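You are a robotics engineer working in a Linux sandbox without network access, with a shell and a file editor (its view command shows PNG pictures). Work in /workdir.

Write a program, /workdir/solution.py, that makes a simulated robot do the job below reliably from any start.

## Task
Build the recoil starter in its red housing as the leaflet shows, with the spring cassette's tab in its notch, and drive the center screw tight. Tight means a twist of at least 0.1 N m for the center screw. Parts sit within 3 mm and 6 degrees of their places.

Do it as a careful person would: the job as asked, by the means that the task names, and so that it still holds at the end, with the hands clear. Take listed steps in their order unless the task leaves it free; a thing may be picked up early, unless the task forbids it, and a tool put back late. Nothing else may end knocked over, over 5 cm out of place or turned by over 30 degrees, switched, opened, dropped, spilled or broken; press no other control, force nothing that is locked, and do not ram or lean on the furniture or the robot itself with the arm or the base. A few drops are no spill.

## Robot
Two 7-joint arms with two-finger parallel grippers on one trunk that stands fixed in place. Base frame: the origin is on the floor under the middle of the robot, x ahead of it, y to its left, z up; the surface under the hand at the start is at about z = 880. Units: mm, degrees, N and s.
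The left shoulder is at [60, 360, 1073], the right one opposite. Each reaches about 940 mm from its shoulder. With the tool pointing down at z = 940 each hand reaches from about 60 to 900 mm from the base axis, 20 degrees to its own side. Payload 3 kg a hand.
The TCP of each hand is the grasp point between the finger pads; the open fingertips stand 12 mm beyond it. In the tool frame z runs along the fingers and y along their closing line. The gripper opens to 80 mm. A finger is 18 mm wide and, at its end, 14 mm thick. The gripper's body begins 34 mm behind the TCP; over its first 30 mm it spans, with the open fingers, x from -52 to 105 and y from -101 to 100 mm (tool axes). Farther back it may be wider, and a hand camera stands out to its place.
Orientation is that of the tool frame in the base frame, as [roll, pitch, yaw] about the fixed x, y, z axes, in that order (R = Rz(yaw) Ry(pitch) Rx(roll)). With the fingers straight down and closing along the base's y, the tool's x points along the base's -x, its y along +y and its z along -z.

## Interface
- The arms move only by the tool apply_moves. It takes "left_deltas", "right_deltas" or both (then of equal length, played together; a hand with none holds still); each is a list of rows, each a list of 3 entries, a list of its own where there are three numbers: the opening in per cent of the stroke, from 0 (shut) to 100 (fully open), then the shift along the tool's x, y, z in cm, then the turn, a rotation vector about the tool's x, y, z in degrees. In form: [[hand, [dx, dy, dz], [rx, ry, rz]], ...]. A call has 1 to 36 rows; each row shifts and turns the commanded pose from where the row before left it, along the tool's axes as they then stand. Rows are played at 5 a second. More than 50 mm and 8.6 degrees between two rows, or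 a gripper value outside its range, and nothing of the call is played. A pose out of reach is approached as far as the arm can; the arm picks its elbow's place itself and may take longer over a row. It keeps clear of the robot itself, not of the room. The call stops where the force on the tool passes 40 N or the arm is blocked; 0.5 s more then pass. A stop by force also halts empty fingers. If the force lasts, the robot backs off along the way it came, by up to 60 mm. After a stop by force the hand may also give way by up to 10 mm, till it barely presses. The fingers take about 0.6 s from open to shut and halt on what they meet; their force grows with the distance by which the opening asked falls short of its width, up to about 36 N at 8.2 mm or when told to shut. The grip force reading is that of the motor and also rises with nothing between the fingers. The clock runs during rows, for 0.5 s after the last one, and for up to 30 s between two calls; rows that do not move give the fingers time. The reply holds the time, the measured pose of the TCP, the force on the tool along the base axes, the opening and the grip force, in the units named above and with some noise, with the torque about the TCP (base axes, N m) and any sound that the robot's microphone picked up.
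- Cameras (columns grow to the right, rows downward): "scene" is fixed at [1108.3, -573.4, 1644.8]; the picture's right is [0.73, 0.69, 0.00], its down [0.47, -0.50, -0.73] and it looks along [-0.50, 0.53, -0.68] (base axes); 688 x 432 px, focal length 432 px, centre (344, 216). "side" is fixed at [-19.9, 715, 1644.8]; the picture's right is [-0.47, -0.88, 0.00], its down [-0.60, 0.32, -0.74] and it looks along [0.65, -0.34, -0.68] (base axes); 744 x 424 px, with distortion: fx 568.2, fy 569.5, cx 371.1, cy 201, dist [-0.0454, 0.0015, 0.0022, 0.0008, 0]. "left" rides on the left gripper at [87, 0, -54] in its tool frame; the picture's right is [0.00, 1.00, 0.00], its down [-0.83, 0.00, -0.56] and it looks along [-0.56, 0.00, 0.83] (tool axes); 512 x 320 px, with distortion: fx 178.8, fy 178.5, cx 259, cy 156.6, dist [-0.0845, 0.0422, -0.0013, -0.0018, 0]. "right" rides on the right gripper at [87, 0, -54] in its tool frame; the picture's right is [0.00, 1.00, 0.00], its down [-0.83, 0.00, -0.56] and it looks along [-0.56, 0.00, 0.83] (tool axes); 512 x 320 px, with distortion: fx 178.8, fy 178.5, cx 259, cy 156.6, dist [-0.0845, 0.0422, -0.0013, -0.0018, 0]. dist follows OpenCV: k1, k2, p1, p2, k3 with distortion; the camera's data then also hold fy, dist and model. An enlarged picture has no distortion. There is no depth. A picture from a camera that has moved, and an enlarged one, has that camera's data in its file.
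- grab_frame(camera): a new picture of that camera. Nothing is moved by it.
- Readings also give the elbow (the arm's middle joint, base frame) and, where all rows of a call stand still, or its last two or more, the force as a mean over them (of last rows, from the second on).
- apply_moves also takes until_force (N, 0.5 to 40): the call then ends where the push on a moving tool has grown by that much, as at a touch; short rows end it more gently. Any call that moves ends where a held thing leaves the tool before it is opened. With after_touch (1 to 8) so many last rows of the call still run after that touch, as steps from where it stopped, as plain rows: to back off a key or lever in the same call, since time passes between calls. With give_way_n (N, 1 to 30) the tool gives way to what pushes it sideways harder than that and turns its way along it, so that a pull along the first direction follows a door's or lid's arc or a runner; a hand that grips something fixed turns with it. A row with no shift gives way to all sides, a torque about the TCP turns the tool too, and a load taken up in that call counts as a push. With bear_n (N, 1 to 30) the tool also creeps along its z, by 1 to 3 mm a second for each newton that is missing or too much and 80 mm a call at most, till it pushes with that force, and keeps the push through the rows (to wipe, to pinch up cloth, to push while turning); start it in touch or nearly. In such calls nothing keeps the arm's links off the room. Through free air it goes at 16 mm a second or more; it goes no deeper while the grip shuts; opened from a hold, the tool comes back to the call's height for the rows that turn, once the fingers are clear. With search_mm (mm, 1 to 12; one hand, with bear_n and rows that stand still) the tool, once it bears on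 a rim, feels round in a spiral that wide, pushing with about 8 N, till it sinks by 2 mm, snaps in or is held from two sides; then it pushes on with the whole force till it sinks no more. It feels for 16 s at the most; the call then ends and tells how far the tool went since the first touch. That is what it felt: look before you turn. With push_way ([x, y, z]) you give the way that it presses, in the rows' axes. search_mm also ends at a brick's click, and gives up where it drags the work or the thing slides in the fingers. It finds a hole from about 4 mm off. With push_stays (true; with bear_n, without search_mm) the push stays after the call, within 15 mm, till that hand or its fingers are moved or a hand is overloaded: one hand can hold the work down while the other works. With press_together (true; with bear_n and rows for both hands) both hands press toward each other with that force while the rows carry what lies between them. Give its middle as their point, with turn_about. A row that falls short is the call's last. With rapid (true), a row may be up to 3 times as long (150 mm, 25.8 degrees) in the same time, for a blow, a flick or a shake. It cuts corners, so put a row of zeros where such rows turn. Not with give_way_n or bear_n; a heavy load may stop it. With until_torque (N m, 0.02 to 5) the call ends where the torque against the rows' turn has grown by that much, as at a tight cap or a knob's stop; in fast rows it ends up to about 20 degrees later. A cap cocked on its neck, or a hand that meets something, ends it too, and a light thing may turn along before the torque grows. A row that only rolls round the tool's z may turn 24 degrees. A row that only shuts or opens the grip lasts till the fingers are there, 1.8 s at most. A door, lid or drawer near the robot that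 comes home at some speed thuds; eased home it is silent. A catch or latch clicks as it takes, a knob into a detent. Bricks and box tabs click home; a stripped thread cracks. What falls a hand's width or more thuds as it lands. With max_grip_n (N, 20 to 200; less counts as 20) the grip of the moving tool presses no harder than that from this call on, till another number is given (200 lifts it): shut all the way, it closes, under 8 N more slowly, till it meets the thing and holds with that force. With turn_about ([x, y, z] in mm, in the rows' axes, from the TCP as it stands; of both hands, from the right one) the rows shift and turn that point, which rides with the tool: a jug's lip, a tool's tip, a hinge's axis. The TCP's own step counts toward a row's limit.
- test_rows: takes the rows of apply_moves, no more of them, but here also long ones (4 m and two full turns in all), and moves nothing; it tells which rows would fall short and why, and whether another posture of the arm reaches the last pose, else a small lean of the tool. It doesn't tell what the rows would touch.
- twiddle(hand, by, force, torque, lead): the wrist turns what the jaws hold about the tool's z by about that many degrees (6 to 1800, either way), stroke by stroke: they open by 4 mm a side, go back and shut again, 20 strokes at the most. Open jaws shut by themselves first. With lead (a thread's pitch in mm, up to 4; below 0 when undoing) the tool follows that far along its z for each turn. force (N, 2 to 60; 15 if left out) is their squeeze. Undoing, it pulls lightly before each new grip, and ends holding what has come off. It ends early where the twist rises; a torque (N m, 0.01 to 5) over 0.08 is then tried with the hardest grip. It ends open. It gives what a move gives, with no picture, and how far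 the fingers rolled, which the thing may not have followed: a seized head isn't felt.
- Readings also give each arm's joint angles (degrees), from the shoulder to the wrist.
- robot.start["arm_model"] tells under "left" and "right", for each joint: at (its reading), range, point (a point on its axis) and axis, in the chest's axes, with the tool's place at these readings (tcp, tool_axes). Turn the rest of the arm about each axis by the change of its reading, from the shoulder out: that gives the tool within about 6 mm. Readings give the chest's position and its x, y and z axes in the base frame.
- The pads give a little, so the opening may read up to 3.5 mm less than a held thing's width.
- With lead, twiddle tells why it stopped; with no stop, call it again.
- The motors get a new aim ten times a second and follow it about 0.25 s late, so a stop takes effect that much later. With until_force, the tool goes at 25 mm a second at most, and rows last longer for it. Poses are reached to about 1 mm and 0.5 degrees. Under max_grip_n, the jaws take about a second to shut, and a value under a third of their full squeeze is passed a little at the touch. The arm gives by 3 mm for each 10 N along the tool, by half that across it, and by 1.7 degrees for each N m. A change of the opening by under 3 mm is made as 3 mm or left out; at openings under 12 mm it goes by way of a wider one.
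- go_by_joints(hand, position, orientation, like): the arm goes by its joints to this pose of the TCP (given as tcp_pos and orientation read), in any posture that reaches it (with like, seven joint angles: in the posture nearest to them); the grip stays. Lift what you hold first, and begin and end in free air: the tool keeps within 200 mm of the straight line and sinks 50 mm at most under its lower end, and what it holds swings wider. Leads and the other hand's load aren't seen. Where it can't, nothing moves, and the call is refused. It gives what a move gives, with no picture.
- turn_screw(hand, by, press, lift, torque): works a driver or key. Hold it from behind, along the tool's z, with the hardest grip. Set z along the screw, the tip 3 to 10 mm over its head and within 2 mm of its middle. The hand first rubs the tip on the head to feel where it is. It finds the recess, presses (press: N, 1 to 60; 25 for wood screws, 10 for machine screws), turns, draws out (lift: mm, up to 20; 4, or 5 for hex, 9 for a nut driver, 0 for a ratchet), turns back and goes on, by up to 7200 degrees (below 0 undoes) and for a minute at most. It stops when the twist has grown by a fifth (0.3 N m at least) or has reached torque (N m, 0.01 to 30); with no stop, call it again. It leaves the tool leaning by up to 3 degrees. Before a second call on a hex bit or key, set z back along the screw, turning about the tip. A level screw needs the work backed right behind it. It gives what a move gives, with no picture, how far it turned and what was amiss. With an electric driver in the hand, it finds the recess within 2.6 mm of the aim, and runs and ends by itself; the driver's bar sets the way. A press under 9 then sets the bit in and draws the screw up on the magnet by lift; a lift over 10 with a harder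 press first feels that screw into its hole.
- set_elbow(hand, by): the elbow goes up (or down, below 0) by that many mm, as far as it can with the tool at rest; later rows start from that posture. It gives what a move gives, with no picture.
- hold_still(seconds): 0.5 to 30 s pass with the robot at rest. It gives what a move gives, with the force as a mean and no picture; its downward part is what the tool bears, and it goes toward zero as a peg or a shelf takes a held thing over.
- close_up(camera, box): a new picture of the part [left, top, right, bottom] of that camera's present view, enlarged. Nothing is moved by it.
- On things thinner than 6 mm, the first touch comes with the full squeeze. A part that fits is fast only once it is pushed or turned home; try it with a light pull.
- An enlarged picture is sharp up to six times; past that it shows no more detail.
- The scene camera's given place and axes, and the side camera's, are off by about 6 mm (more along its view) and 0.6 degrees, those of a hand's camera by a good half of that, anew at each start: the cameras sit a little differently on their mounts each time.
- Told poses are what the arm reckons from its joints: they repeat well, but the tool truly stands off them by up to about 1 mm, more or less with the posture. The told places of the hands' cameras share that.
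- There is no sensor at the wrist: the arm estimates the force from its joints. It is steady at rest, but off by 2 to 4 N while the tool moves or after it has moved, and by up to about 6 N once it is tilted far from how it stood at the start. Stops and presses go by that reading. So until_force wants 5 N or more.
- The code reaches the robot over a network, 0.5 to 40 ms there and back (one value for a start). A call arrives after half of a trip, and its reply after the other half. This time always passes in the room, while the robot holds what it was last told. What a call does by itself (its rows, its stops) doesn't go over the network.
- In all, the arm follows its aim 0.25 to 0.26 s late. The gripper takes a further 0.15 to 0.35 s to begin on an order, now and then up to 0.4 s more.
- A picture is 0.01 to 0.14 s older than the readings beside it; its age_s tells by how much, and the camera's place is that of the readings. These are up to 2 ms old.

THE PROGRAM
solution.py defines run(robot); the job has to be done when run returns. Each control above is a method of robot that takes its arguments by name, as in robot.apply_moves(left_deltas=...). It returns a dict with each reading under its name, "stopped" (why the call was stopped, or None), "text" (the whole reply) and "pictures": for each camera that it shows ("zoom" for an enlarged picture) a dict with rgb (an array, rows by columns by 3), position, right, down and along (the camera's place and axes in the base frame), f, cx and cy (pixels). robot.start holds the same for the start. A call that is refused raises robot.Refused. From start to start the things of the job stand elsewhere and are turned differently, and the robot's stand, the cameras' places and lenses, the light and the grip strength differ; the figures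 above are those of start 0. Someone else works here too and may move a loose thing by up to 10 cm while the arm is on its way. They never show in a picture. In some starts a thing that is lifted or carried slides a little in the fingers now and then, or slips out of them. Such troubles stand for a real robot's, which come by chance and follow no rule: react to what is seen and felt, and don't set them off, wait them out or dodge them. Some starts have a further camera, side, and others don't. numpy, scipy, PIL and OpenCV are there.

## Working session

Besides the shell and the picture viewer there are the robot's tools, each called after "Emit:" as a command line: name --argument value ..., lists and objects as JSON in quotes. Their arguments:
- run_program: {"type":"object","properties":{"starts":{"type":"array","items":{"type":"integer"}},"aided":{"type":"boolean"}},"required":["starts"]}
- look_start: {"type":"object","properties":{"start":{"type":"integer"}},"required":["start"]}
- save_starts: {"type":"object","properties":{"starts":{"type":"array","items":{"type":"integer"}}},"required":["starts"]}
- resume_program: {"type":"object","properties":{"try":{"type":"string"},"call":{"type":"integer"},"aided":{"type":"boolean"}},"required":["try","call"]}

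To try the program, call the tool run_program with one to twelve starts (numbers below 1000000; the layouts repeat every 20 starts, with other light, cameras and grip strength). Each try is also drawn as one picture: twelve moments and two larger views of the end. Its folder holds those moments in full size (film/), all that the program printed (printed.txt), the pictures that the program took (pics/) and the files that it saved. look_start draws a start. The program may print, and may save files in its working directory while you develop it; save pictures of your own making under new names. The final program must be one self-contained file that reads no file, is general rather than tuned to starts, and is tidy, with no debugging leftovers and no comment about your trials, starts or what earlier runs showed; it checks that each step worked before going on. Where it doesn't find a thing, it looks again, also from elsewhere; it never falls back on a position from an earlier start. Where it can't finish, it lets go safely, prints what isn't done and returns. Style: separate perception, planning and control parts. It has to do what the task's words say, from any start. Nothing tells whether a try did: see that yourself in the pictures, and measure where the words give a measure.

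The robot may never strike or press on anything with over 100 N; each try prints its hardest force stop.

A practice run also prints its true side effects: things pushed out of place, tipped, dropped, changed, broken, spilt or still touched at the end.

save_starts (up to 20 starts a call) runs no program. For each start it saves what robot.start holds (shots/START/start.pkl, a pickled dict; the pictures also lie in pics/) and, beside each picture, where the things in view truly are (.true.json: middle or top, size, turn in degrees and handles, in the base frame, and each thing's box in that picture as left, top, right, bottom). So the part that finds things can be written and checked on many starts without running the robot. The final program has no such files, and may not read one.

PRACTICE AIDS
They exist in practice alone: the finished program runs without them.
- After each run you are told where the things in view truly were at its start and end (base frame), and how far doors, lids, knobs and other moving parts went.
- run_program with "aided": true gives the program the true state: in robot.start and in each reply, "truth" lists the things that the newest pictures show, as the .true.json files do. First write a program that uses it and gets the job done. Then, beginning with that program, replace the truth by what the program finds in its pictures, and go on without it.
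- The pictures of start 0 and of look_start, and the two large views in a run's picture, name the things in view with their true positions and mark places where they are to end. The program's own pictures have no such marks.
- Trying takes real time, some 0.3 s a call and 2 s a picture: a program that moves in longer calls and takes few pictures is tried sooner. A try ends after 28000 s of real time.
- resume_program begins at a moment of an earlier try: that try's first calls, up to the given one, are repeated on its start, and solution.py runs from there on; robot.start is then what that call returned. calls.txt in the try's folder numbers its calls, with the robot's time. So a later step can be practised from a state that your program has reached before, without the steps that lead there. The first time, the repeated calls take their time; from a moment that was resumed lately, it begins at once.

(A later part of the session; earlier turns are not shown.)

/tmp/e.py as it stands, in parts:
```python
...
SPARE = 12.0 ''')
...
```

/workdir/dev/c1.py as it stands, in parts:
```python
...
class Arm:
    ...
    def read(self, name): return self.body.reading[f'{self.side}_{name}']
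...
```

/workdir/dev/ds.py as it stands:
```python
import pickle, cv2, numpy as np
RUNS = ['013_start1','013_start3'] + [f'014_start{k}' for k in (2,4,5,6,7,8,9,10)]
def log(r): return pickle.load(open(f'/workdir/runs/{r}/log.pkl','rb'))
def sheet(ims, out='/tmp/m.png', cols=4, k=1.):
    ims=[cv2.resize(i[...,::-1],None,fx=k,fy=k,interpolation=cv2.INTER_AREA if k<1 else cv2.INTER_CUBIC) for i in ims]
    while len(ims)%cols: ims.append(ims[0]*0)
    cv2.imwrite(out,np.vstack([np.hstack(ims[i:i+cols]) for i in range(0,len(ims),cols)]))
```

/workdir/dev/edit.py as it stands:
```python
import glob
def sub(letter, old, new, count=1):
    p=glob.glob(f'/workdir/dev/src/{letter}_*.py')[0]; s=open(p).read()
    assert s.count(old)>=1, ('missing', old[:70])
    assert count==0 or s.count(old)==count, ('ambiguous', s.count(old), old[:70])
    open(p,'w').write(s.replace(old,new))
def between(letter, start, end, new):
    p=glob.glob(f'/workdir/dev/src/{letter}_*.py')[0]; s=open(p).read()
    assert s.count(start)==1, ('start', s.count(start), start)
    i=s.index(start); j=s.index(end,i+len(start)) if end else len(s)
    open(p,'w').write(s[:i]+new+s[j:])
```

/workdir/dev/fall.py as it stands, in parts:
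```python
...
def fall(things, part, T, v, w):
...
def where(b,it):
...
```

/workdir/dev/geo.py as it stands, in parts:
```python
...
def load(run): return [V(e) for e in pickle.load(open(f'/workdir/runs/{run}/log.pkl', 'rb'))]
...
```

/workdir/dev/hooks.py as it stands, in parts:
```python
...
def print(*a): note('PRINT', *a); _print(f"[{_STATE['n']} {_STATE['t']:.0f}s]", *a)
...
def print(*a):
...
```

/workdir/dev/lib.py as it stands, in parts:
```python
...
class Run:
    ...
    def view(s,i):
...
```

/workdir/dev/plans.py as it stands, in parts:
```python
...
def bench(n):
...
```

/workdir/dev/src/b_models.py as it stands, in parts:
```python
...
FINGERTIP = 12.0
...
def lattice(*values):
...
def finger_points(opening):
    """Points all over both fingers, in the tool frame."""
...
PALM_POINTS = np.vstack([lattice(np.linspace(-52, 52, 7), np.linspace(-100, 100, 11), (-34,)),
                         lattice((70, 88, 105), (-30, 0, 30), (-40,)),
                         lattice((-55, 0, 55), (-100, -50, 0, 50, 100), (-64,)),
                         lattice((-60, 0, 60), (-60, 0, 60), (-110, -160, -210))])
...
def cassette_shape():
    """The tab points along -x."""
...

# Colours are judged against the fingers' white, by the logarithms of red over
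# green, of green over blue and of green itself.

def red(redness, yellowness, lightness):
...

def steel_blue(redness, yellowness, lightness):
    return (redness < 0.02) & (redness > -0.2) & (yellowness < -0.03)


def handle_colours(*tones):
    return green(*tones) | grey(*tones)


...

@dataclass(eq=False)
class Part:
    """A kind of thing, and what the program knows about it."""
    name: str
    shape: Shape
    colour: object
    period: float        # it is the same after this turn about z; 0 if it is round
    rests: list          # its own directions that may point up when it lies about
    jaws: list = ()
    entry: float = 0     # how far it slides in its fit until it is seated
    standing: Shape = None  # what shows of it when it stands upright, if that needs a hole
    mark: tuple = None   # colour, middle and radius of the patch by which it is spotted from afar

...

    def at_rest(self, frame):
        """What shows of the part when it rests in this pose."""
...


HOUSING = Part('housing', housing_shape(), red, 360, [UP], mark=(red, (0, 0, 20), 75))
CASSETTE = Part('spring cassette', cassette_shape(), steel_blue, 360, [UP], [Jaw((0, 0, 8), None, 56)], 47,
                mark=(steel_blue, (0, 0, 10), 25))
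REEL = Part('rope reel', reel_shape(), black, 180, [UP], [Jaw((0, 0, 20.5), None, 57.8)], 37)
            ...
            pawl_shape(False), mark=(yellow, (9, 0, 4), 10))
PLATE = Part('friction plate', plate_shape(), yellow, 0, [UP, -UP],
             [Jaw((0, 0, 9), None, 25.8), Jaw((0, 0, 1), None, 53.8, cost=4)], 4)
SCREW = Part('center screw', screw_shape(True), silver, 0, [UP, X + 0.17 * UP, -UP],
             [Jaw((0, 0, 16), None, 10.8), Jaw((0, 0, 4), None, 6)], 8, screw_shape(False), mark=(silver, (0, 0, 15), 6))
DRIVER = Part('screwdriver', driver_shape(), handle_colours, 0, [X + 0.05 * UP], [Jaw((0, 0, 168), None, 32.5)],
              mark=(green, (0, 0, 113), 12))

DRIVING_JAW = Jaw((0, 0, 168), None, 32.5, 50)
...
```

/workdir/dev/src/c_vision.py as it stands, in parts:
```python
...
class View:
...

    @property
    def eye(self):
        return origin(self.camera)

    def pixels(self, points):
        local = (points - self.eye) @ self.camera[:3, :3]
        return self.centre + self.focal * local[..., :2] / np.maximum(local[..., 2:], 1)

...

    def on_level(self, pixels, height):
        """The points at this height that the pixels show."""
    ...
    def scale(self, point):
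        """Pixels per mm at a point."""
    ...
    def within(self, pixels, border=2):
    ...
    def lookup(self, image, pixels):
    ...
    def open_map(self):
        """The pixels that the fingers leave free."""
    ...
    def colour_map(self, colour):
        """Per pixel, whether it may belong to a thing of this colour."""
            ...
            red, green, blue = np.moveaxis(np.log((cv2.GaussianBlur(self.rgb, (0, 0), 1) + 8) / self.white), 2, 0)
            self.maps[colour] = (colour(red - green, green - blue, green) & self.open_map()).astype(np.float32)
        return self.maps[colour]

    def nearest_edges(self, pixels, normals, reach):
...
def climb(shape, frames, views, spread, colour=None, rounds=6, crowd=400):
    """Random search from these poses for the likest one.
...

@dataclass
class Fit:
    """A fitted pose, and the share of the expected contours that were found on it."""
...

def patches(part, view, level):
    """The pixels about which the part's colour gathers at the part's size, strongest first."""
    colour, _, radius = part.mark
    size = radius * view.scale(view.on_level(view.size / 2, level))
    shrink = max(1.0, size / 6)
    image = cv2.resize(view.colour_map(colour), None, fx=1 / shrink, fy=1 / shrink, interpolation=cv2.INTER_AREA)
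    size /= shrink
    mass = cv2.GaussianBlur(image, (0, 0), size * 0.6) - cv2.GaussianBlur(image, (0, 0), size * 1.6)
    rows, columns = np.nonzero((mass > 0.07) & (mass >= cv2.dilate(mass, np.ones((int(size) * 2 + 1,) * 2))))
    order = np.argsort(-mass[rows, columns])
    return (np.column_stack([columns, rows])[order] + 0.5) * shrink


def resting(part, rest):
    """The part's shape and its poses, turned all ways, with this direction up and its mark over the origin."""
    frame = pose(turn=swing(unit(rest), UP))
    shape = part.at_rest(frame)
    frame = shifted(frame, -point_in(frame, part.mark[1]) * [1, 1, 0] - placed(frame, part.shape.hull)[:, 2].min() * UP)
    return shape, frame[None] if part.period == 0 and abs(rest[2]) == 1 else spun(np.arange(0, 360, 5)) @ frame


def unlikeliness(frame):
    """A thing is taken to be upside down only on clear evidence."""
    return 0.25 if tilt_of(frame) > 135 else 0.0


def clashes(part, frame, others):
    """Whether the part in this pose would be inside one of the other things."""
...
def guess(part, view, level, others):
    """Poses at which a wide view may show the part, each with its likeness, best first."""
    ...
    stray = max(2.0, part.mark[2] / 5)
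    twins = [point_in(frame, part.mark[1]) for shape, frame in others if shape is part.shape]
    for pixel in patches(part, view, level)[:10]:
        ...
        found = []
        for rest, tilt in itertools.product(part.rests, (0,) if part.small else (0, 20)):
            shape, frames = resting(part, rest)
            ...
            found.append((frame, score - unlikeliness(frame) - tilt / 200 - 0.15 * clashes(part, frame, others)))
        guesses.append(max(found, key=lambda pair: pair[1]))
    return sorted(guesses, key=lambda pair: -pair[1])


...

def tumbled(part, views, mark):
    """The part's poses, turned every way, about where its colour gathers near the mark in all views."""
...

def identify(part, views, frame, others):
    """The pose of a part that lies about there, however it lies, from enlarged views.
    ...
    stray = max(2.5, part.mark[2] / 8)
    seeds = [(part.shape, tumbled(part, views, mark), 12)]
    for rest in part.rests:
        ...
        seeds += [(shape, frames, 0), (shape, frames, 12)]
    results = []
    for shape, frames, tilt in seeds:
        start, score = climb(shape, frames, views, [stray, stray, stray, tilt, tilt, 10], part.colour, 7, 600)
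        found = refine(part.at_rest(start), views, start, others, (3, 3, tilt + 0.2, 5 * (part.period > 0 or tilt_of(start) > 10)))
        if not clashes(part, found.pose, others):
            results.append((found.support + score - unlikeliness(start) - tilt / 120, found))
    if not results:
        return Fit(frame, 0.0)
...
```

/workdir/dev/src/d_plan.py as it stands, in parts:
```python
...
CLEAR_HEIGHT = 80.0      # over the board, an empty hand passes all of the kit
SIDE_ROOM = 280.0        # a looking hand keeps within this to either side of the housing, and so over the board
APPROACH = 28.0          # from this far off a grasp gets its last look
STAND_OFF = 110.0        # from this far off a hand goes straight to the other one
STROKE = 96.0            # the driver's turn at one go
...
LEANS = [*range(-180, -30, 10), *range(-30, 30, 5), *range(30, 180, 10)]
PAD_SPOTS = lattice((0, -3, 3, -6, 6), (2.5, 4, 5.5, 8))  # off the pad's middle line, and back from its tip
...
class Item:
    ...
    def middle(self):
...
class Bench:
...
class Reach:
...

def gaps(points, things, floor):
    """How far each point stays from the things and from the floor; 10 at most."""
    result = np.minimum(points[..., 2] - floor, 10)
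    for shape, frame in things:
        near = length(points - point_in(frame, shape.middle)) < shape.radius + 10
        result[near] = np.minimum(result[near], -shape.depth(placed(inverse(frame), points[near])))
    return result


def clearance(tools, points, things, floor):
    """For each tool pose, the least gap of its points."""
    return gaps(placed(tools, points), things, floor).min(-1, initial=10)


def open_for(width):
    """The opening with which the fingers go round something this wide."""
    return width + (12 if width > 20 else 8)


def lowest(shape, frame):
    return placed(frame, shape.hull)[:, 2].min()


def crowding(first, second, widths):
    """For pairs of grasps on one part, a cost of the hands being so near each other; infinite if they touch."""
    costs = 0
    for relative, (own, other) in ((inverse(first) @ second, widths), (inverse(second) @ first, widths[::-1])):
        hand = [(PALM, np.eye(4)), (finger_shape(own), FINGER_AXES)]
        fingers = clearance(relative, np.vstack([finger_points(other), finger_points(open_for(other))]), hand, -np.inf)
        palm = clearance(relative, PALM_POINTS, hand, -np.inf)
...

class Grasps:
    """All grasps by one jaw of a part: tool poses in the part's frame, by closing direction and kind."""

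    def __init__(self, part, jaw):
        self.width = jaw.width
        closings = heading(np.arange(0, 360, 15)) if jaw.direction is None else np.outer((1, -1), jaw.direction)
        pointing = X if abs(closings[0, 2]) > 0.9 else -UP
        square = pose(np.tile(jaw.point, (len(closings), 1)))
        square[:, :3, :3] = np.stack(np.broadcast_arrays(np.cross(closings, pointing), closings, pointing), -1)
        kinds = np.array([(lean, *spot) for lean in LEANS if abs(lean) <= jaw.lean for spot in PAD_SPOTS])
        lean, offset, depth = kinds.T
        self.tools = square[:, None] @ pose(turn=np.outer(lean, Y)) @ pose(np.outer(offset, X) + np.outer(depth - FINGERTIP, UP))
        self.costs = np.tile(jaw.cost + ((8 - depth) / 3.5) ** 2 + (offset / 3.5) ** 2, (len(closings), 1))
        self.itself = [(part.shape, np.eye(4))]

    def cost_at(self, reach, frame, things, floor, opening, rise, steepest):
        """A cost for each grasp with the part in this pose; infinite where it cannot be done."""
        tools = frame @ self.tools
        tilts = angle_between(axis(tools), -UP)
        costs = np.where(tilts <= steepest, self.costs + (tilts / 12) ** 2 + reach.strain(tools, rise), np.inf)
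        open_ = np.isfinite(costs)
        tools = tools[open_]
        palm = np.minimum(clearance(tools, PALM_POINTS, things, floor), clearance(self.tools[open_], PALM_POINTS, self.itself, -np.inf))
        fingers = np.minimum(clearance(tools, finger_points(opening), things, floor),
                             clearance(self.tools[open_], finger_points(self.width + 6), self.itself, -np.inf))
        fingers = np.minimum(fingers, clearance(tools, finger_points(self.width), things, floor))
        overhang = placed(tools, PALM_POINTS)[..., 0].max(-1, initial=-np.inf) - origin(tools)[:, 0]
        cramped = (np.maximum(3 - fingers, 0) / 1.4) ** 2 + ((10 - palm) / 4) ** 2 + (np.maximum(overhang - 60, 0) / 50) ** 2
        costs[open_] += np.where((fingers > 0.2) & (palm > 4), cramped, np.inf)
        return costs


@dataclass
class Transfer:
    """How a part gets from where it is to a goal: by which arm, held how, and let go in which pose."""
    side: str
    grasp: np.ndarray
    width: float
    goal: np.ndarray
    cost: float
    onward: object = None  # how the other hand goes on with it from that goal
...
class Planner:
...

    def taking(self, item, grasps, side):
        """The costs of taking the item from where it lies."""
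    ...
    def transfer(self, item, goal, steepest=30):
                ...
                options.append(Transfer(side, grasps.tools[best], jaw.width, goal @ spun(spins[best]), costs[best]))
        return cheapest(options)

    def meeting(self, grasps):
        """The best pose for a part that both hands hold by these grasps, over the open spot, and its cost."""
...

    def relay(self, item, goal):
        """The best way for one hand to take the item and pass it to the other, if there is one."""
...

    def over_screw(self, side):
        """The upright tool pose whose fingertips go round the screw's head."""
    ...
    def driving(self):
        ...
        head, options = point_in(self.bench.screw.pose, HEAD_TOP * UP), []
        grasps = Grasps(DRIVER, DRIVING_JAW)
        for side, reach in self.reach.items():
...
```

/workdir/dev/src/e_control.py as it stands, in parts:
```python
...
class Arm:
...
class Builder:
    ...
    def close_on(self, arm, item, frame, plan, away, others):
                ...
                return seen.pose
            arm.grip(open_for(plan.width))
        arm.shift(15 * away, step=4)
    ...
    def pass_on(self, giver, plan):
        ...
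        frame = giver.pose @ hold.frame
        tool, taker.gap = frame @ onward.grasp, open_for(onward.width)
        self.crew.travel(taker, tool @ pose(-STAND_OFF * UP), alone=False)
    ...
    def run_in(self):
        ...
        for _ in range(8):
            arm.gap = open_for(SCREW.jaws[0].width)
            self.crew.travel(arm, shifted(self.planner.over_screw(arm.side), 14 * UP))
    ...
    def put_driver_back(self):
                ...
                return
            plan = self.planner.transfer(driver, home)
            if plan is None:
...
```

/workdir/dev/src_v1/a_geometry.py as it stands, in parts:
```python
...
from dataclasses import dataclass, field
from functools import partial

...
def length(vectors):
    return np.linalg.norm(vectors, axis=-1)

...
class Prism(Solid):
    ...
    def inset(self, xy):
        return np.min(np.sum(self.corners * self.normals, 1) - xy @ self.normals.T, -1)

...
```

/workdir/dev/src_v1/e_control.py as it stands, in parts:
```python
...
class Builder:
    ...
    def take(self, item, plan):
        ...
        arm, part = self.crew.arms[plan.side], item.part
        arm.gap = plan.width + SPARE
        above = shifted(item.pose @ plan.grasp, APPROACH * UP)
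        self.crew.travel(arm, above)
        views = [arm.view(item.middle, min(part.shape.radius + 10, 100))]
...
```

View /tmp/m.png

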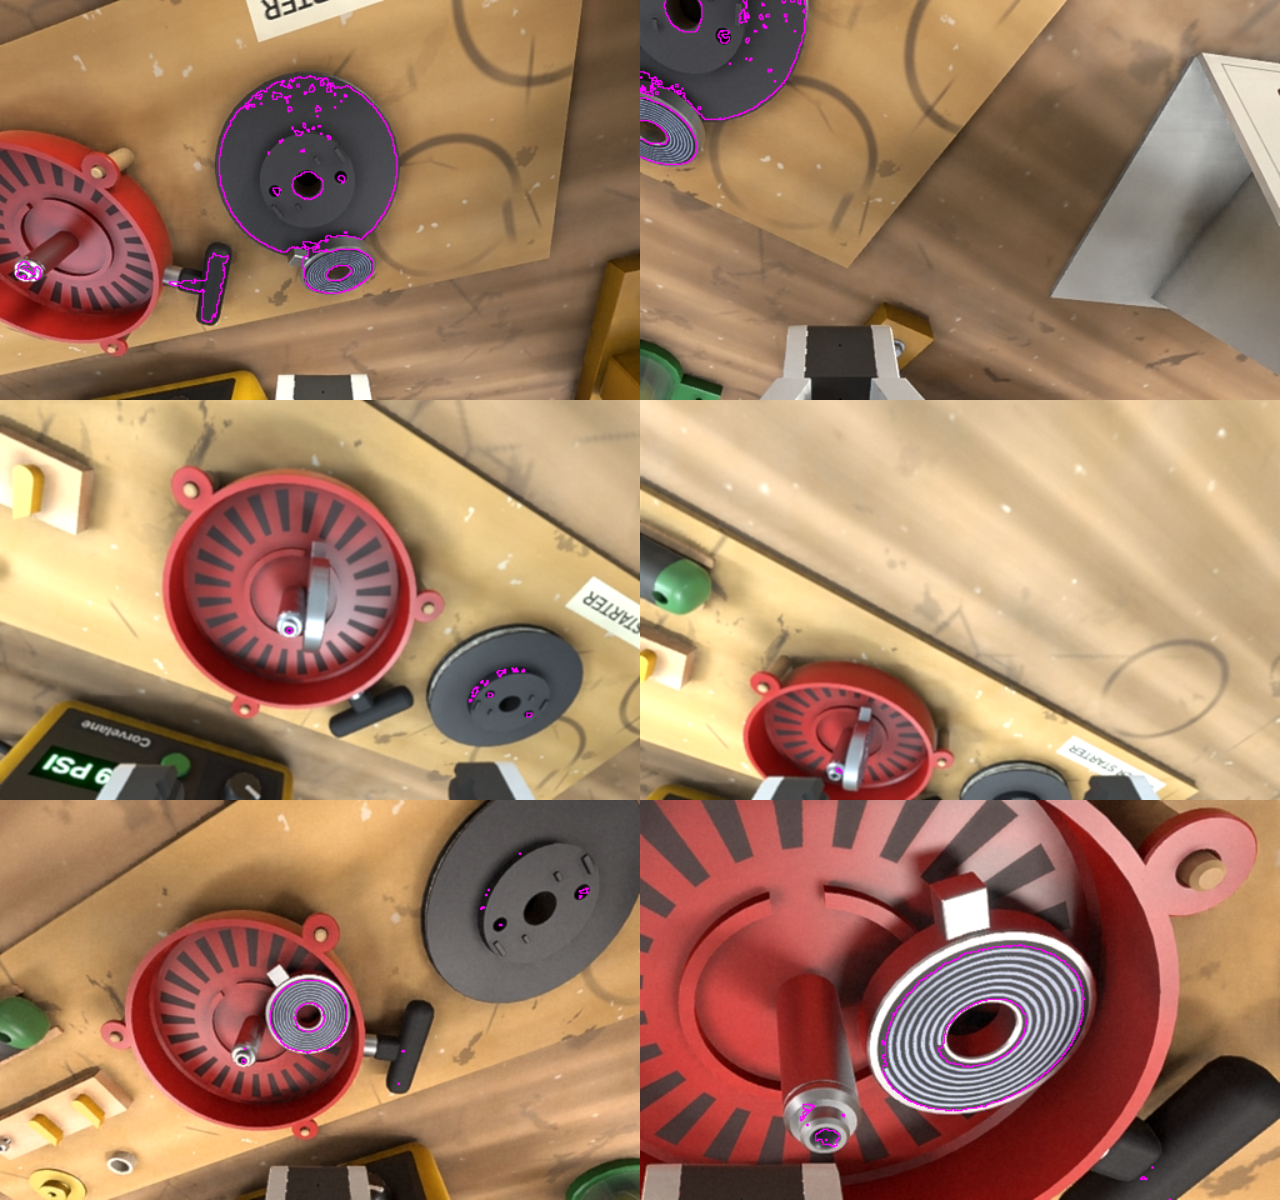

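```bash
cd /workdir; cat > /tmp/t.py <<'E'
exec(open('/workdir/dev/lib.py').read())
def tones(v,P):
    px=v.pixels(P); px=px[v.within(px)&v.lookup(v.open_map(),px)]
    if len(px)<20: return None
    c=np.log((v.lookup(cv2.GaussianBlur(v.rgb,(0,0),1),px)+8)/v.white); return np.c_[c[:,0]-c[:,1],c[:,1]-c[:,2],c[:,1]]
ring=lambda r0,r1,z: np.vstack([heading(np.arange(0,360,5))*r+[0,0,z] for r in np.linspace(r0,r1,9)])
for name in sorted(glob.glob('runs/0[12]*/log.pkl')):
    name=name.split('/')[1]
    if name[:3] not in ('018','021','022','026'): continue
    r=Run(name); v=r.view([i for i,e in enumerate(r.views) if 'survey' in e['tags'] and e['point'][1]>100][0])
    a=tones(v,ring(11,24,10)+[788,271,889]); b=tones(v,ring(33,55,13)+[768,162,889]); c=tones(v,ring(25.8,27.2,10)+[788,271,889])
    if a is None: continue
    f=lambda a: ' '.join('%5.2f'%x for x in np.r_[np.median(a[:,:2],0),np.percentile(a[:,2],[10,50,90])])
    print(name,'face',f(a),'| reel',f(b),'| rim',f(c))
E
OMP_NUM_THREADS=1 python /tmp/t.py
```

```text
018_start13 face -0.08 -0.16 -0.96 -0.85 -0.77 | reel -0.01 -0.06 -1.30 -1.21 -1.07 | rim -0.02 -0.07 -0.97 -0.54 -0.30
018_start14 face -0.04 -0.11 -0.88 -0.82 -0.74 | reel  0.02 -0.01 -1.20 -1.11 -1.02 | rim  0.03  0.00 -0.80 -0.34 -0.12
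018_start15 face -0.03 -0.08 -0.64 -0.58 -0.45 | reel  0.05  0.04 -1.00 -0.92 -0.83 | rim  0.03  0.04 -0.67 -0.35  0.07
018_start16 face -0.01 -0.06 -0.86 -0.78 -0.70 | reel  0.06  0.04 -1.20 -1.13 -1.05 | rim  0.05  0.03 -0.78 -0.41 -0.16
018_start17 face -0.08 -0.14 -0.55 -0.49 -0.40 | reel -0.01 -0.05 -0.89 -0.81 -0.69 | rim  0.00 -0.01 -0.59 -0.23  0.14
018_start18 face -0.05 -0.11 -0.82 -0.76 -0.69 | reel  0.03  0.00 -1.23 -1.15 -1.06 | rim  0.02  0.01 -0.41 -0.28 -0.13
021_start22 face -0.06 -0.11 -0.78 -0.71 -0.64 | reel  0.01 -0.00 -1.13 -1.04 -0.93 | rim  0.01  0.01 -0.84 -0.34 -0.05
021_start23 face -0.06 -0.11 -0.72 -0.65 -0.57 | reel  0.01 -0.00 -1.09 -1.01 -0.90 | rim  0.00 -0.00 -0.77 -0.43 -0.04
021_start24 face -0.02 -0.07 -0.75 -0.67 -0.58 | reel  0.06  0.05 -1.11 -1.03 -0.93 | rim  0.06  0.06 -0.66 -0.29 -0.05
021_start25 face -0.02 -0.07 -1.04 -0.98 -0.92 | reel  0.05  0.03 -1.32 -1.25 -1.13 | rim  0.05  0.06 -0.71 -0.50 -0.31
022_start23 face -0.06 -0.11 -0.73 -0.66 -0.59 | reel  0.01 -0.00 -1.09 -1.01 -0.91 | rim  0.00  0.00 -0.70 -0.27 -0.02
022_start25 face -0.01 -0.07 -1.04 -1.00 -0.91 | reel  0.05  0.03 -1.32 -1.25 -1.13 | rim  0.05  0.05 -0.75 -0.52 -0.27
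022_start26 face -0.08 -0.17 -0.49 -0.43 -0.34 | reel -0.01 -0.07 -0.84 -0.75 -0.59 | rim  0.01 -0.04 -0.52 -0.05  0.17
022_start27 face -0.07 -0.10 -0.41 -0.36 -0.28 | reel  0.01  0.00 -0.78 -0.69 -0.59 | rim  0.00  0.01 -0.14  0.06  0.32
026_start100 face -0.06 -0.17 -0.97 -0.88 -0.80 | reel  0.00 -0.08 -1.35 -1.27 -1.20 | rim -0.00 -0.06 -0.95 -0.52 -0.20
026_start101 face -0.06 -0.11 -0.90 -0.81 -0.73 | reel  0.02 -0.01 -1.25 -1.18 -1.11 | rim  0.00 -0.02 -0.78 -0.45 -0.18
026_start102 face -0.06 -0.12 -0.55 -0.48 -0.40 | reel  0.02 -0.02 -0.91 -0.82 -0.68 | rim  0.04  0.01 -0.53 -0.09  0.09
026_start103 face -0.05 -0.12 -0.41 -0.34 -0.26 | reel  0.02 -0.02 -0.73 -0.64 -0.56 | rim  0.03  0.01 -0.40  0.02  0.27
```

```bash
cd /workdir; cp -r dev/src dev/src_v2; cat > /tmp/ed.py <<'E'
import sys; sys.path.insert(0,'/workdir/dev')
from edit import *
# geometry: speed
sub('a','''    return np.linalg.norm(vectors, axis=-1)''','''    return np.sqrt(np.einsum('...i,...i', vectors, vectors))''')
sub('a','''        return np.min(np.sum(self.corners * self.normals, 1) - xy @ self.normals.T, -1)''','''        return reduce(np.minimum, (corner @ normal - xy @ normal for corner, normal in zip(self.corners, self.normals)))''')
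sub('a','from functools import partial','from functools import cache, partial, reduce')
# colours
between('b','def steel_blue(','def handle_colours','''def steel(redness, yellowness, lightness):
    return (np.abs(redness) < 0.16) & (yellowness < 0.16)


def bright_steel(redness, yellowness, lightness):
    """Counts more, the lighter and bluer it is than black plastic."""
    return steel(redness, yellowness, lightness) * np.exp(np.minimum(lightness - 3 * yellowness, 0))


''')
sub('b',"cassette_shape(), steel_blue, 360","cassette_shape(), steel, 360")
sub('b',"mark=(steel_blue, (0, 0, 10), 25))","mark=(bright_steel, (0, 0, 8), 25))")
sub('c','''            self.maps[colour] = (colour(red - green, green - blue, green) & self.open_map()).astype(np.float32)
        return self.maps[colour]
''','''            self.maps[colour] = (colour(red - green, green - blue, green) * self.open_map()).astype(np.float32)
        return self.maps[colour]

    def patch_map(self, colour, radius):
        """Per pixel, by how much more of the colour lies within this many pixels than round about."""
        shrink = min(1.0, 6 / radius)
        image = cv2.resize(self.colour_map(colour), None, fx=shrink, fy=shrink, interpolation=cv2.INTER_AREA)
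        inner, outer = (cv2.GaussianBlur(image, (0, 0), radius * shrink * share) for share in (0.6, 1.6))
        return cv2.resize(inner - outer, self.size, interpolation=cv2.INTER_CUBIC)
''')
between('c','def patches(','def unlikeliness','''def patches(part, view, level):
    """The pixels about which the part's colour gathers at the part's size, strongest first."""
    colour, _, radius = part.mark
    size = radius * view.scale(view.on_level(view.size / 2, level))
    mass = view.patch_map(colour, size)
    rows, columns = np.nonzero((mass > 0.07) & (mass >= cv2.dilate(mass, np.ones((int(size * 0.8) * 2 + 1,) * 2))))
    order = np.argsort(-mass[rows, columns])
    return np.column_stack([columns, rows])[order] + 0.5


def resting(part):
    """For each of the part's rests: the shape that shows, and its poses, turned all ways, with its mark at the origin."""
    for rest in part.rests:
        frame = pose(turn=swing(unit(rest), UP)) @ pose(-np.asarray(part.mark[1]))
        alike = part.period == 0 and abs(rest[2]) == 1
        yield part.at_rest(frame), frame[None] if alike else spun(np.arange(0, 360, 5)) @ frame


def tumbled(part, count):
    """Poses of the part, turned every way, with its mark at the origin."""
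    turns = Rotation.from_quat(np.random.default_rng(2).normal(size=(count, 4))).as_rotvec(degrees=True)
    return pose(turn=turns) @ pose(-np.asarray(part.mark[1]))


''')
between('c','''        for rest, tilt in itertools.product(part.rests, (0,) if part.small else (0, 20)):''','''        guesses.append(max(found''','''        for shape, frames, tilt in seeds:
            heights = beneath[2] - placed(frames, part.shape.hull[::4])[..., 2].min(1)
            frames = shifted(frames, view.on_level(pixel, heights))
            frame, score = climb(shape, frames, [view], [stray, stray, 5, tilt, tilt, 10], part.colour)
            found.append((frame, score - unlikeliness(frame) - tilt / 120 - 0.15 * clashes(part, frame, others)))
''')
sub('c','''    twins = [point_in(frame''','''    seeds = [(*seed, 0) for seed in resting(part)] + [(part.shape, tumbled(part, 1500), 12)]
    twins = [point_in(frame''')
between('c','def tumbled(part, views, mark):','def identify','''def triangulated(part, views, mark):
    """The point near the mark at which the part's colour gathers in all views."""
    colour, _, radius = part.mark
    points = mark + lattice(*[np.arange(-20, 21, 2.5)] * 3)
    masses = [view.lookup(view.patch_map(colour, radius * view.scale(mark)), view.pixels(points)) for view in views]
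    return points[np.argmax(np.sum(masses, 0))]


''')
between('c','''    seeds = [(part.shape, tumbled(part, views, mark), 12)]''','''    results = []''','''    seeds = [(part.shape, shifted(tumbled(part, 4000), triangulated(part, views, mark)), 12),
             (part.shape, shifted(frame, marks - mark), 12)]
    for shape, frames in resting(part):
        frames = np.vstack([shifted(frames, point) for point in marks])
        seeds += [(shape, frames, 0), (shape, frames, 12)]
''')
E
python /tmp/ed.py; cat > /tmp/t.py <<'E'
exec(open('/workdir/dev/lib.py').read())
import time
ims=[]
for n,ks in ((100,(28,34,31)),(102,(32,33)),(103,(28,))):
    r=Run(f'026_start{n}'); O=[(HOUSING.shape,pose((768,-20,889))),(REEL.shape,pose((768,162,889),20*UP))]
    for k in ks:
        v=r.view(k); t=time.time(); g=guess(CASSETTE,v,889,O); print(n,k,[(point_in(a,CASSETTE.shape.middle).round().tolist(),int(tilt_of(a)),round(float(s),2)) for a,s in g[:3]],len(g),'%.1fs'%(time.time()-t))
E
OMP_NUM_THREADS=1 python /tmp/t.py
```

```text
100 28 [([840.0, 161.0, 889.0], 0, 0.47), ([689.0, 184.0, 902.0], 92, 0.43), ([750.0, 144.0, 906.0], 0, 0.24)] 5 0.5s
100 34 [([684.0, 416.0, 902.0], 129, 0.55), ([843.0, 161.0, 883.0], 0, 0.35), ([643.0, 438.0, 905.0], 87, 0.25)] 6 0.6s
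100 31 [([661.0, 241.0, 916.0], 115, 0.63), ([758.0, 166.0, 921.0], 0, 0.41), ([761.0, 160.0, 916.0], 0, 0.4)] 4 0.4s
102 32 [([767.0, -5.0, 915.0], 90, 0.56), ([675.0, 160.0, 919.0], 83, 0.32), ([765.0, 116.0, 931.0], 136, 0.23)] 3 0.3s
102 33 [([658.0, 171.0, 916.0], 118, 0.59), ([720.0, -19.0, 954.0], 83, 0.41), ([739.0, 120.0, 922.0], 134, 0.32)] 4 0.4s
103 28 [([780.0, 21.0, 898.0], 0, 0.69), ([763.0, 130.0, 894.0], 0, 0.07)] 2 0.2s
```

```bash
cd /workdir; cat > /tmp/ed.py <<'E'
import sys; sys.path.insert(0,'/workdir/dev')
from edit import *
between('b','@dataclass\nclass Jaw:','@dataclass(eq=False)\nclass Part','''@dataclass(eq=False)
class Jaw:
    """A way to pinch a part."""
    point: tuple        # between the pads
    direction: tuple    # of closing; None is any across the part's axis
    width: float
    lean: float = 180   # how far the tool may lean from that axis
    cost: float = 0     # if it holds less well than another
    firm: bool = True   # whether it is good enough for fitting the part


''')
sub('b','''[UP], [Jaw((0, 0, 8), None, 56)], 47,
                mark''','''[UP, -UP],
                [Jaw((0, 0, 8), None, 56), Jaw((-34.5, 0, 7.5), Y, 9.1, cost=10, firm=False)], 47,
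                mark''')
sub('b','''[X + 0.05 * UP], [Jaw((0, 0, 168), None, 32.5)],
''','''[X + 0.05 * UP],
              [Jaw((0, 0, 168), None, 32.5), Jaw((0, 0, 115), None, 25, cost=10)],
''')
sub('b','''    def at_rest(self, frame):''','''    @property
    def bare_rests(self):
        """The rests that need no hole."""
        return self.rests[1:] if self.standing else self.rests

    def at_rest(self, frame):''')
between('d','def gaps(','def lowest(','''def gaps(points, things, floor):
    """How far each point stays from the things and from the floor; 10 at most."""
    flat = points.reshape(-1, 3)
    result = np.minimum(flat[:, 2] - floor, 10)
    spread = length(flat - flat[0]).max()
    for shape, frame in things:
        back = inverse(frame)
        solids = [solid for solid in shape.solids if solid.depth(point_in(back, flat[0])) > -spread - 10]
        local = placed(back, flat) if solids else None
        for solid in solids:
            near = np.nonzero((local[:, 2] < solid.high + 10) & (local[:, 2] > solid.low - 10))[0]
            result[near] = np.minimum(result[near], -solid.depth(local[near]))
    return result.reshape(points.shape[:-1])


def clearance(tools, points, things, floor=-np.inf):
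    """For each tool pose, the least gap of its points."""
    batches = (tools[first:first + 200] for first in range(0, len(tools), 200))
    return np.concatenate([[], *(gaps(placed(batch, points), things, floor).min(1) for batch in batches)])


def way_out(tools):
    """The steepest way up that leads along the pads."""
    closing = tools[..., :3, 1]
    return unit(UP - closing[..., 2:] * closing)


''')
sub('d','''hand, -np.inf)''','''hand)''',0)
sub('d','finger_points(open_for(other))','finger_points(other + SPARE)')
sub('d','''APPROACH = 28.0 ''','''SPARE = 8.0              # the open fingers are this much wider than what they take
APPROACH = 28.0 ''')
between('d','class Grasps:','@dataclass\nclass Transfer','''class Grasps:
    """All grasps by one jaw of a part: tool poses in the part's frame, by closing direction and kind."""

    def __init__(self, part, jaw):
        self.jaw, self.width = jaw, jaw.width
        closings = heading(np.arange(0, 360, 15)) if jaw.direction is None else np.outer((1, -1), jaw.direction)
        pointing = X if abs(closings[0, 2]) > 0.9 else -UP
        square = pose(np.tile(jaw.point, (len(closings), 1)))
        square[:, :3, :3] = np.stack(np.broadcast_arrays(np.cross(closings, pointing), closings, pointing), -1)
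        lean, offset, depth = np.array([(lean, *spot) for lean in LEANS if abs(lean) <= jaw.lean for spot in PAD_SPOTS]).T
        self.tools = square[:, None] @ pose(turn=np.outer(lean, Y)) @ pose(np.outer(offset, X) + np.outer(depth - FINGERTIP, UP))
        self.costs = np.tile(jaw.cost + ((8 - depth) / 3.5) ** 2 + (offset / 3.5) ** 2, (len(closings), 1))
        self.fingers, self.palm = (
            clearance(self.tools.reshape(-1, 4, 4), points, [(part.shape, np.eye(4))]).reshape(self.costs.shape)
            for points in (finger_points(jaw.width + 6), PALM_POINTS))

    def costs_at(self, frame, things, floor, spare, steepest, wanted=True):
        """A cost for each wanted grasp with the part in this pose; infinite where the hand has no room."""
        tools = frame @ self.tools
        tilts = angle_between(axis(tools), -UP)
        fingers, palm = np.where(wanted & (tilts <= steepest), self.fingers, 0), self.palm.copy()
        for room, points, height in ((fingers, finger_points(self.width + spare), 0), (palm, PALM_POINTS, 0),
                                     (fingers, finger_points(self.width), 0), (fingers, finger_points(self.width + spare), 12)):
            can = (fingers > 0.2) & (palm > 4)
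            room[can] = np.minimum(room[can], clearance(shifted(tools[can], height * way_out(tools[can])), points, things, floor))
        overhang = (tools[..., 0, :3] @ PALM_POINTS.T).max(-1)
        cramped = (np.maximum(3 - fingers, 0) / 1.4) ** 2 + ((10 - palm) / 4) ** 2 + (np.maximum(overhang - 60, 0) / 50) ** 2
        return np.where((fingers > 0.2) & (palm > 4), self.costs + (tilts / 12) ** 2 + cramped, np.inf)


@cache
def grasps_on(part, jaw):
    return Grasps(part, jaw)


@dataclass
class Choice:
    """What the grasps by one jaw cost one arm, with the part in one pose; a round part may be spun for them."""
    side: str
    grasps: Grasps
    costs: np.ndarray
    spins: np.ndarray = None

    @property
    def possible(self):
        return np.isfinite(self.costs)


''')
between('d','    def taking(self','    def meeting','''    def choices(self, item, jaw, frame, spare, steepest, rise, wanted=True):
        """For each arm that can, what it costs to hold the item by this jaw in this pose and to rise from there."""
        grasps = grasps_on(item.part, jaw)
        costs = grasps.costs_at(frame, self.obstacles(item), self.floor_under(item, frame), spare, steepest, wanted)
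        choices = [Choice(side, grasps, costs + reach.strain(frame @ grasps.tools, rise)) for side, reach in self.reach.items()]
        return [choice for choice in choices if choice.possible.any()]

    def takings(self, item, jaws):
        """The choices for taking the item from where it lies; what has failed before costs more."""
        choices = [choice for jaw in jaws for choice in self.choices(item, jaw, item.pose, SPARE, 48, APPROACH + 25)]
        for choice, tool in itertools.product(choices, item.refused):
            distance, angle = difference(tool, (item.pose @ choice.grasps.tools).reshape(-1, 4, 4))
            choice.costs += 6 * np.exp(-(distance / 4) ** 2 - (angle / 25) ** 2).reshape(choice.costs.shape)
        return choices

    def leavings(self, item, jaws, goal, steepest):
        """The choices for leaving the item at the goal."""
        rise = max(self.bench.top + 8 - lowest(item.part.shape, goal), 15)
        choices = [choice for jaw in jaws for choice in self.choices(item, jaw, goal, 5, steepest, rise)]
        for choice in choices:
            costs, choice.spins = choice.costs, np.zeros(choice.costs.shape)
            if item.part.period == 0 and choice.grasps.jaw.direction is None:
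                choice.spins = (costs.argmin(0) - np.arange(len(costs))[:, None]) * 360 / len(costs)
                choice.costs = np.broadcast_to(costs.min(0), costs.shape)
        return choices

    @staticmethod
    def transfer(takings, leavings, goal):
        """The best way for one hand to bring an item to the goal, if there is one."""
        options = []
        for taking, leaving in itertools.product(takings, leavings):
            if (taking.side, taking.grasps) == (leaving.side, leaving.grasps):
                costs, grasps = taking.costs + leaving.costs, taking.grasps
                best = np.unravel_index(costs.argmin(), costs.shape)
                options.append(Transfer(taking.side, grasps.tools[best], grasps.width, goal @ spun(leaving.spins[best]), costs[best]))
        return cheapest(options)

''')
between('d','    def relay(self','    def over_screw','''    def relay(self, takings, leavings, goal):
        """The best way for one hand to take an item and pass it to the other, if there is one."""
        options = []
        for first, second in itertools.product(takings, leavings):
            if first.side == second.side:
                continue
            gives, takes = first.grasps.tools[first.possible], second.grasps.tools[second.possible]
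            costs = first.costs[first.possible][:, None] + second.costs[second.possible]
            costs[axis(gives) @ axis(takes).T > -0.25] = np.inf
            i, k = np.divmod(np.argsort(costs, axis=None)[:min(4000, np.isfinite(costs).sum())], len(takes))
            costs = costs[i, k] + crowding(gives[i], takes[k], (first.grasps.width, second.grasps.width))
            for best in np.argsort(costs)[:min(40, np.isfinite(costs).sum())]:
                give, take, spin = gives[i[best]], takes[k[best]], second.spins[second.possible][k[best]]
                frame, cost = self.meeting({first.side: give, second.side: take})
                options.append(Transfer(first.side, give, first.grasps.width, frame, cost + costs[best],
                                        Transfer(second.side, take, second.grasps.width, goal @ spun(spin), 0)))
        return cheapest(options)

    def delivery(self, item):
        """How the item gets to its seat: by one hand if that is easy, else from hand to hand."""
        goal, jaws = item.goal(item.pose), [jaw for jaw in item.part.jaws if jaw.firm]
        choices = self.takings(item, jaws), self.leavings(item, jaws, goal, 30)
        direct = self.transfer(*choices, goal)
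        return direct if direct and direct.cost < 35 else self.relay(*choices, goal) or direct

    def laying(self, item, goal):
        """The best way for one hand to lay the item down in this pose, if there is one."""
        jaws = item.part.jaws
        return self.transfer(self.takings(item, jaws), self.leavings(item, jaws, goal, 48), goal)

    def removal(self, item):
        """The best way to lay the item on the open spot so that it comes to rest there, if there is one."""
        part, options = item.part, []
        takings = self.takings(item, part.jaws)
        for (rank, rest), tilt, yaw in itertools.product(enumerate(part.bare_rests), (0, 25), range(30, 360, 60)):
            turn = swing(item.pose[:3, :3] @ rest, UP)
            frame = spun(yaw) @ pose(turn=turn - unit(turn) * min(tilt, length(turn))) @ item.pose
            goal = shifted(frame, self.open_spot - [*point_in(frame, part.shape.middle)[:2], lowest(part.shape, frame)])
            for taking in takings:
                grasps, reach = taking.grasps, self.reach[taking.side]
                wanted = taking.costs < taking.costs.min() + 20
                costs = grasps.costs_at(goal, self.obstacles(item), self.open_spot[2], 5, 48, wanted)
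                costs += taking.costs + reach.strain(goal @ grasps.tools, CLEAR_HEIGHT) + 5 * rank + tilt / 5
                best = np.unravel_index(costs.argmin(), costs.shape)
                options.append(Transfer(taking.side, grasps.tools[best], grasps.width, goal, costs[best]))
        return cheapest(options)

    def nudge(self, item):
        """The best straight push with shut fingers that brings the item into the open, if there is one."""
        things, floor = self.obstacles(item), lowest(item.part.shape, item.pose)
        pitfalls = [(REEL_GAP, self.bench.housing.pose)] * self.bench.reel.seated
        body, hand = placed(item.pose, item.part.shape.hull[::5]), np.vstack([finger_points(0), PALM_POINTS])
        surroundings = item.middle + np.vstack([heading(np.arange(0, 360, 20)) * radius for radius in range(12, 48, 5)])
        runs, options = np.arange(0, 81, 4), []
        for bearing in range(0, 360, 15):
            way, shifts = heading(bearing), pose(np.outer(runs, heading(bearing)))
            blocked = np.mean(gaps(placed(shifts, body), things + pitfalls, -np.inf) < -1, 1)
            cramped = np.mean(gaps(placed(shifts, surroundings), things, -np.inf) < 0, 1)
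            drawback = (400 * np.maximum.accumulate(blocked) + 100 * (blocked + cramped) + runs / 60
                        + length(item.middle + origin(shifts) - self.open_spot) / 15)
            for turn, aside, height in itertools.product(range(0, 360, 90), (0, -5, 5, -10, 10), (1.5, 6)):
                tool = pointing_down([*item.middle[:2], floor + FINGERTIP + height] + aside * heading(bearing + 90), bearing + turn)
                tool = shifted(tool, way * ((body @ way).min() - (placed(tool, hand[hand[:, 2] > 0]) @ way).max() - 2))
                clear = clearance(shifts @ tool, hand, things, self.open_spot[2]) > 0.8
                for side, reach in self.reach.items():
                    costs = np.maximum.accumulate(np.where(clear, reach.strain(shifts @ tool, 20), np.inf))
                    costs += np.maximum(20 - reach.margin(shifts @ pointing_down(item.middle)), 0) / 4
                    costs = np.where(runs > 10, costs + drawback + (aside / 3) ** 2 + 2 * height, np.inf)
                    options.append(Transfer(side, inverse(item.pose) @ tool, 0, shifts[costs.argmin()] @ item.pose, costs.min()))
        return cheapest(options)

''')
between('d','''        grasps = Grasps(DRIVER, DRIVING_JAW)''','''        return cheapest(options)

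    def side_views''','''        for taking in self.takings(self.bench.driver, [DRIVING_JAW]):
            reach, costs = self.reach[taking.side], taking.costs
            grasp = taking.grasps.tools[np.unravel_index(costs.argmin(), costs.shape)]
            yaw = azimuth(head - reach.shoulder) - 15 * reach.side + STROKE / 2
            goal = pose(head) @ spun(yaw - azimuth(axis(grasp)))
            strain = reach.strain(goal @ spun([0, -STROKE]) @ grasp, 20).sum()
            options.append(Transfer(taking.side, grasp, DRIVING_JAW.width, goal, costs.min() + strain))
''')
sub('b','''

# Colours are judged''','''# What is pushed about on the reel must not get over the gap round it.
REEL_GAP = Shape([Round(72, 5, 60, 56)])


# Colours are judged''')
sub('e','open_for(plan.width)','plan.width + SPARE',0)
sub('e','open_for(onward.width)','onward.width + SPARE')
sub('e','open_for(SCREW.jaws[0].width)','SCREW.jaws[0].width + SPARE')
sub('e','self.planner.transfer(driver, home)','self.planner.laying(driver, home)')
sub('e','''        arm.gap = plan.width + SPARE
        self.crew.travel(arm, shifted(item.pose @ plan.grasp, APPROACH * UP))
        frame = self.close_on(arm, item, item.pose, plan, UP, self.bench.besides(item))''','''        arm.gap, away = plan.width + SPARE, way_out(item.pose @ plan.grasp)
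        self.crew.travel(arm, shifted(item.pose @ plan.grasp, APPROACH * away))
        frame = self.close_on(arm, item, item.pose, plan, away, self.bench.besides(item))''')
E
python /tmp/ed.py; sed -i 's/^def lie(.*/def lie(part,rest,xy,yaw,z=889):/; s/^    _,F=resting(part,rest); T=spun(yaw)@F\[0\]; return.*/    T=spun(yaw)@pose(turn=swing(unit(rest),UP)); return unspun(part,shifted(T,np.array([*xy,z])-[*point_in(T,part.mark[1])[:2],lowest(part.shape,T)]))/' dev/plans.py
cat > /tmp/t4.py <<'E'
import sys; A=sys.argv[1:]
__name__='x'; exec(open('/workdir/dev/fall.py').read())
F=pickle.load(open('/tmp/falls.pkl','rb'))
for n in map(int,A[0].split(',')):
    tally={}; t=time.time()
    for k,T in enumerate(F[n]):
        if len(A)>1 and k not in eval(A[1]): continue
        b=bench(n); P=Planner(start,b); it=b.steps[n] if n<7 else b.driver; home=it.pose; it.pose=T; out=''; w=where(b,it)
        for _ in range(4):
            p=P.delivery(it) if n<7 else P.laying(it,home)
            if p: out+='R' if p.onward else 'D'; break
            p=P.removal(it)
            if p: out+='m'; it.pose=p.goal; continue
            p=P.nudge(it)
            if p: out+='n'; it.pose=p.goal; continue
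            out+='X'; break
        tally[out]=tally.get(out,0)+1
        if 'n' in out or 'X' in out or out[-1]=='m' or len(A)>1: print('  ',n,k,w,out,p and round(p.cost),flush=True)
    print(it.part.name,tally,'%.0fs'%(time.time()-t),flush=True)
E
export OMP_NUM_THREADS=1; (timeout 560 python /tmp/t4.py 0,1,5,7 > /tmp/o1.txt 2>&1 &  timeout 560 python /tmp/t4.py 2,3,4,6 > /tmp/o2.txt 2>&1; wait); cat /tmp/o1.txt /tmp/o2.txt
```

```text
   0 24 r  40 h   5 tilt 174 awry  6 nnR 23
   0 30 r  41 h   5 tilt   6 awry  6 nnnm 27
spring cassette {'D': 30, 'mD': 8, 'nnR': 1, 'nnnm': 1} 82s
rope reel {'D': 38, 'mD': 2} 37s
friction plate {'D': 38, 'R': 2} 90s
   7 5 r 549 h  -8 tilt  90 awry  3 X None
   7 10 r 237 h  -8 tilt  90 awry  3 X None
   7 13 r 440 h  -8 tilt  90 awry  3 X None
   7 17 r  68 h  -6 tilt 118 awry 31 X None
   7 23 r 105 h   1 tilt  90 awry  3 nD 37
   7 25 r  88 h   1 tilt  90 awry  3 nnnD 39
   7 34 r 194 h  -8 tilt  90 awry  3 X None
   7 37 r 504 h  -8 tilt  90 awry  3 X None
   7 38 r  88 h   1 tilt  90 awry  3 nnnX None
   7 39 r 425 h  -8 tilt  90 awry  3 X None
screwdriver {'D': 27, 'X': 7, 'mD': 3, 'nD': 1, 'nnnD': 1, 'nnnX': 1} 78s
   2 14 r 104 h   0 tilt 180 awry 90 nnnn 31
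   2 16 r  90 h   0 tilt 180 awry 90 nX None
   2 21 r  55 h  28 tilt 180 awry 90 nnnn 243
   2 32 r 108 h   0 tilt 180 awry 90 nnnn 36
   2 33 r  59 h  26 tilt 166 awry 95 nR 20
friction collar {'D': 35, 'nnnn': 3, 'nX': 1, 'nR': 1} 132s
   3 0 r  66 h  24 tilt 134 awry 44 nR 24
   3 2 r  41 h  28 tilt  90 awry  1 nnnn 79
   3 5 r  65 h   5 tilt  26 awry 26 X None
   3 7 r  18 h  38 tilt  26 awry 26 nnnn 85
   3 8 r  20 h  38 tilt  26 awry 26 nnnn 45
   3 10 r  68 h  21 tilt  40 awry 40 X None
   3 12 r  23 h  38 tilt  40 awry 40 nnnX None
   3 14 r  63 h   5 tilt  18 awry 18 X None
   3 17 r  16 h  38 tilt  69 awry 22 nnnn 32
   3 19 r  63 h   5 tilt  17 awry 17 X None
   3 20 r  20 h  38 tilt  26 awry 26 nnnn 27
   3 25 r  19 h  38 tilt  81 awry 18 nnnn 38
   3 28 r  81 h   0 tilt  18 awry 18 nnnn 5
   3 29 r  38 h  28 tilt  90 awry  1 nnnm 30
   3 32 r  19 h  38 tilt  61 awry 29 nnnm 21
   3 36 r  52 h  28 tilt  90 awry  3 nnnm 32
   3 38 r 124 h  -0 tilt  90 awry  3 nnR 22
   3 39 r  86 h   0 tilt  38 awry 38 nnnm 36
pawl {'nR': 1, 'R': 15, 'nnnn': 7, 'mR': 7, 'X': 4, 'nnnX': 1, 'nnnm': 4, 'nnR': 1} 203s
   4 0 r  15 h  38 tilt  90 awry 41 nR 17
   4 1 r  49 h  28 tilt  90 awry  3 nnnn 40
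   4 3 r 157 h   1 tilt  58 awry 58 nnnn 32
   4 5 r  17 h  38 tilt  65 awry 25 nnnR 31
   4 6 r  40 h  28 tilt  90 awry  1 nnnX None
   4 7 r  41 h  28 tilt  90 awry  3 nnnn 45
   4 10 r 157 h  -0 tilt  90 awry  3 nmR 18
   4 12 r  92 h  -0 tilt  90 awry  3 nmR 22
   4 15 r  54 h  19 tilt  21 awry 21 X None
   4 16 r  37 h  28 tilt  90 awry  1 nnnm 31
   4 17 r  17 h  37 tilt  90 awry  1 nR 24
   4 23 r 104 h  -0 tilt  90 awry  3 nnR 22
   4 30 r  63 h   5 tilt  90 awry 78 X None
   4 33 r  55 h  20 tilt  13 awry 13 X None
pawl {'nR': 2, 'nnnn': 3, 'mR': 13, 'nnnR': 1, 'nnnX': 1, 'D': 3, 'nmR': 2, 'X': 3, 'nnnm': 1, 'nnR': 1, 'R': 10} 167s
   6 0 r  20 h  50 tilt  80 awry  0 nmR 18
   6 1 r 116 h   0 tilt  80 awry  0 nnR 18
   6 2 r  60 h   5 tilt  80 awry  0 X None
```

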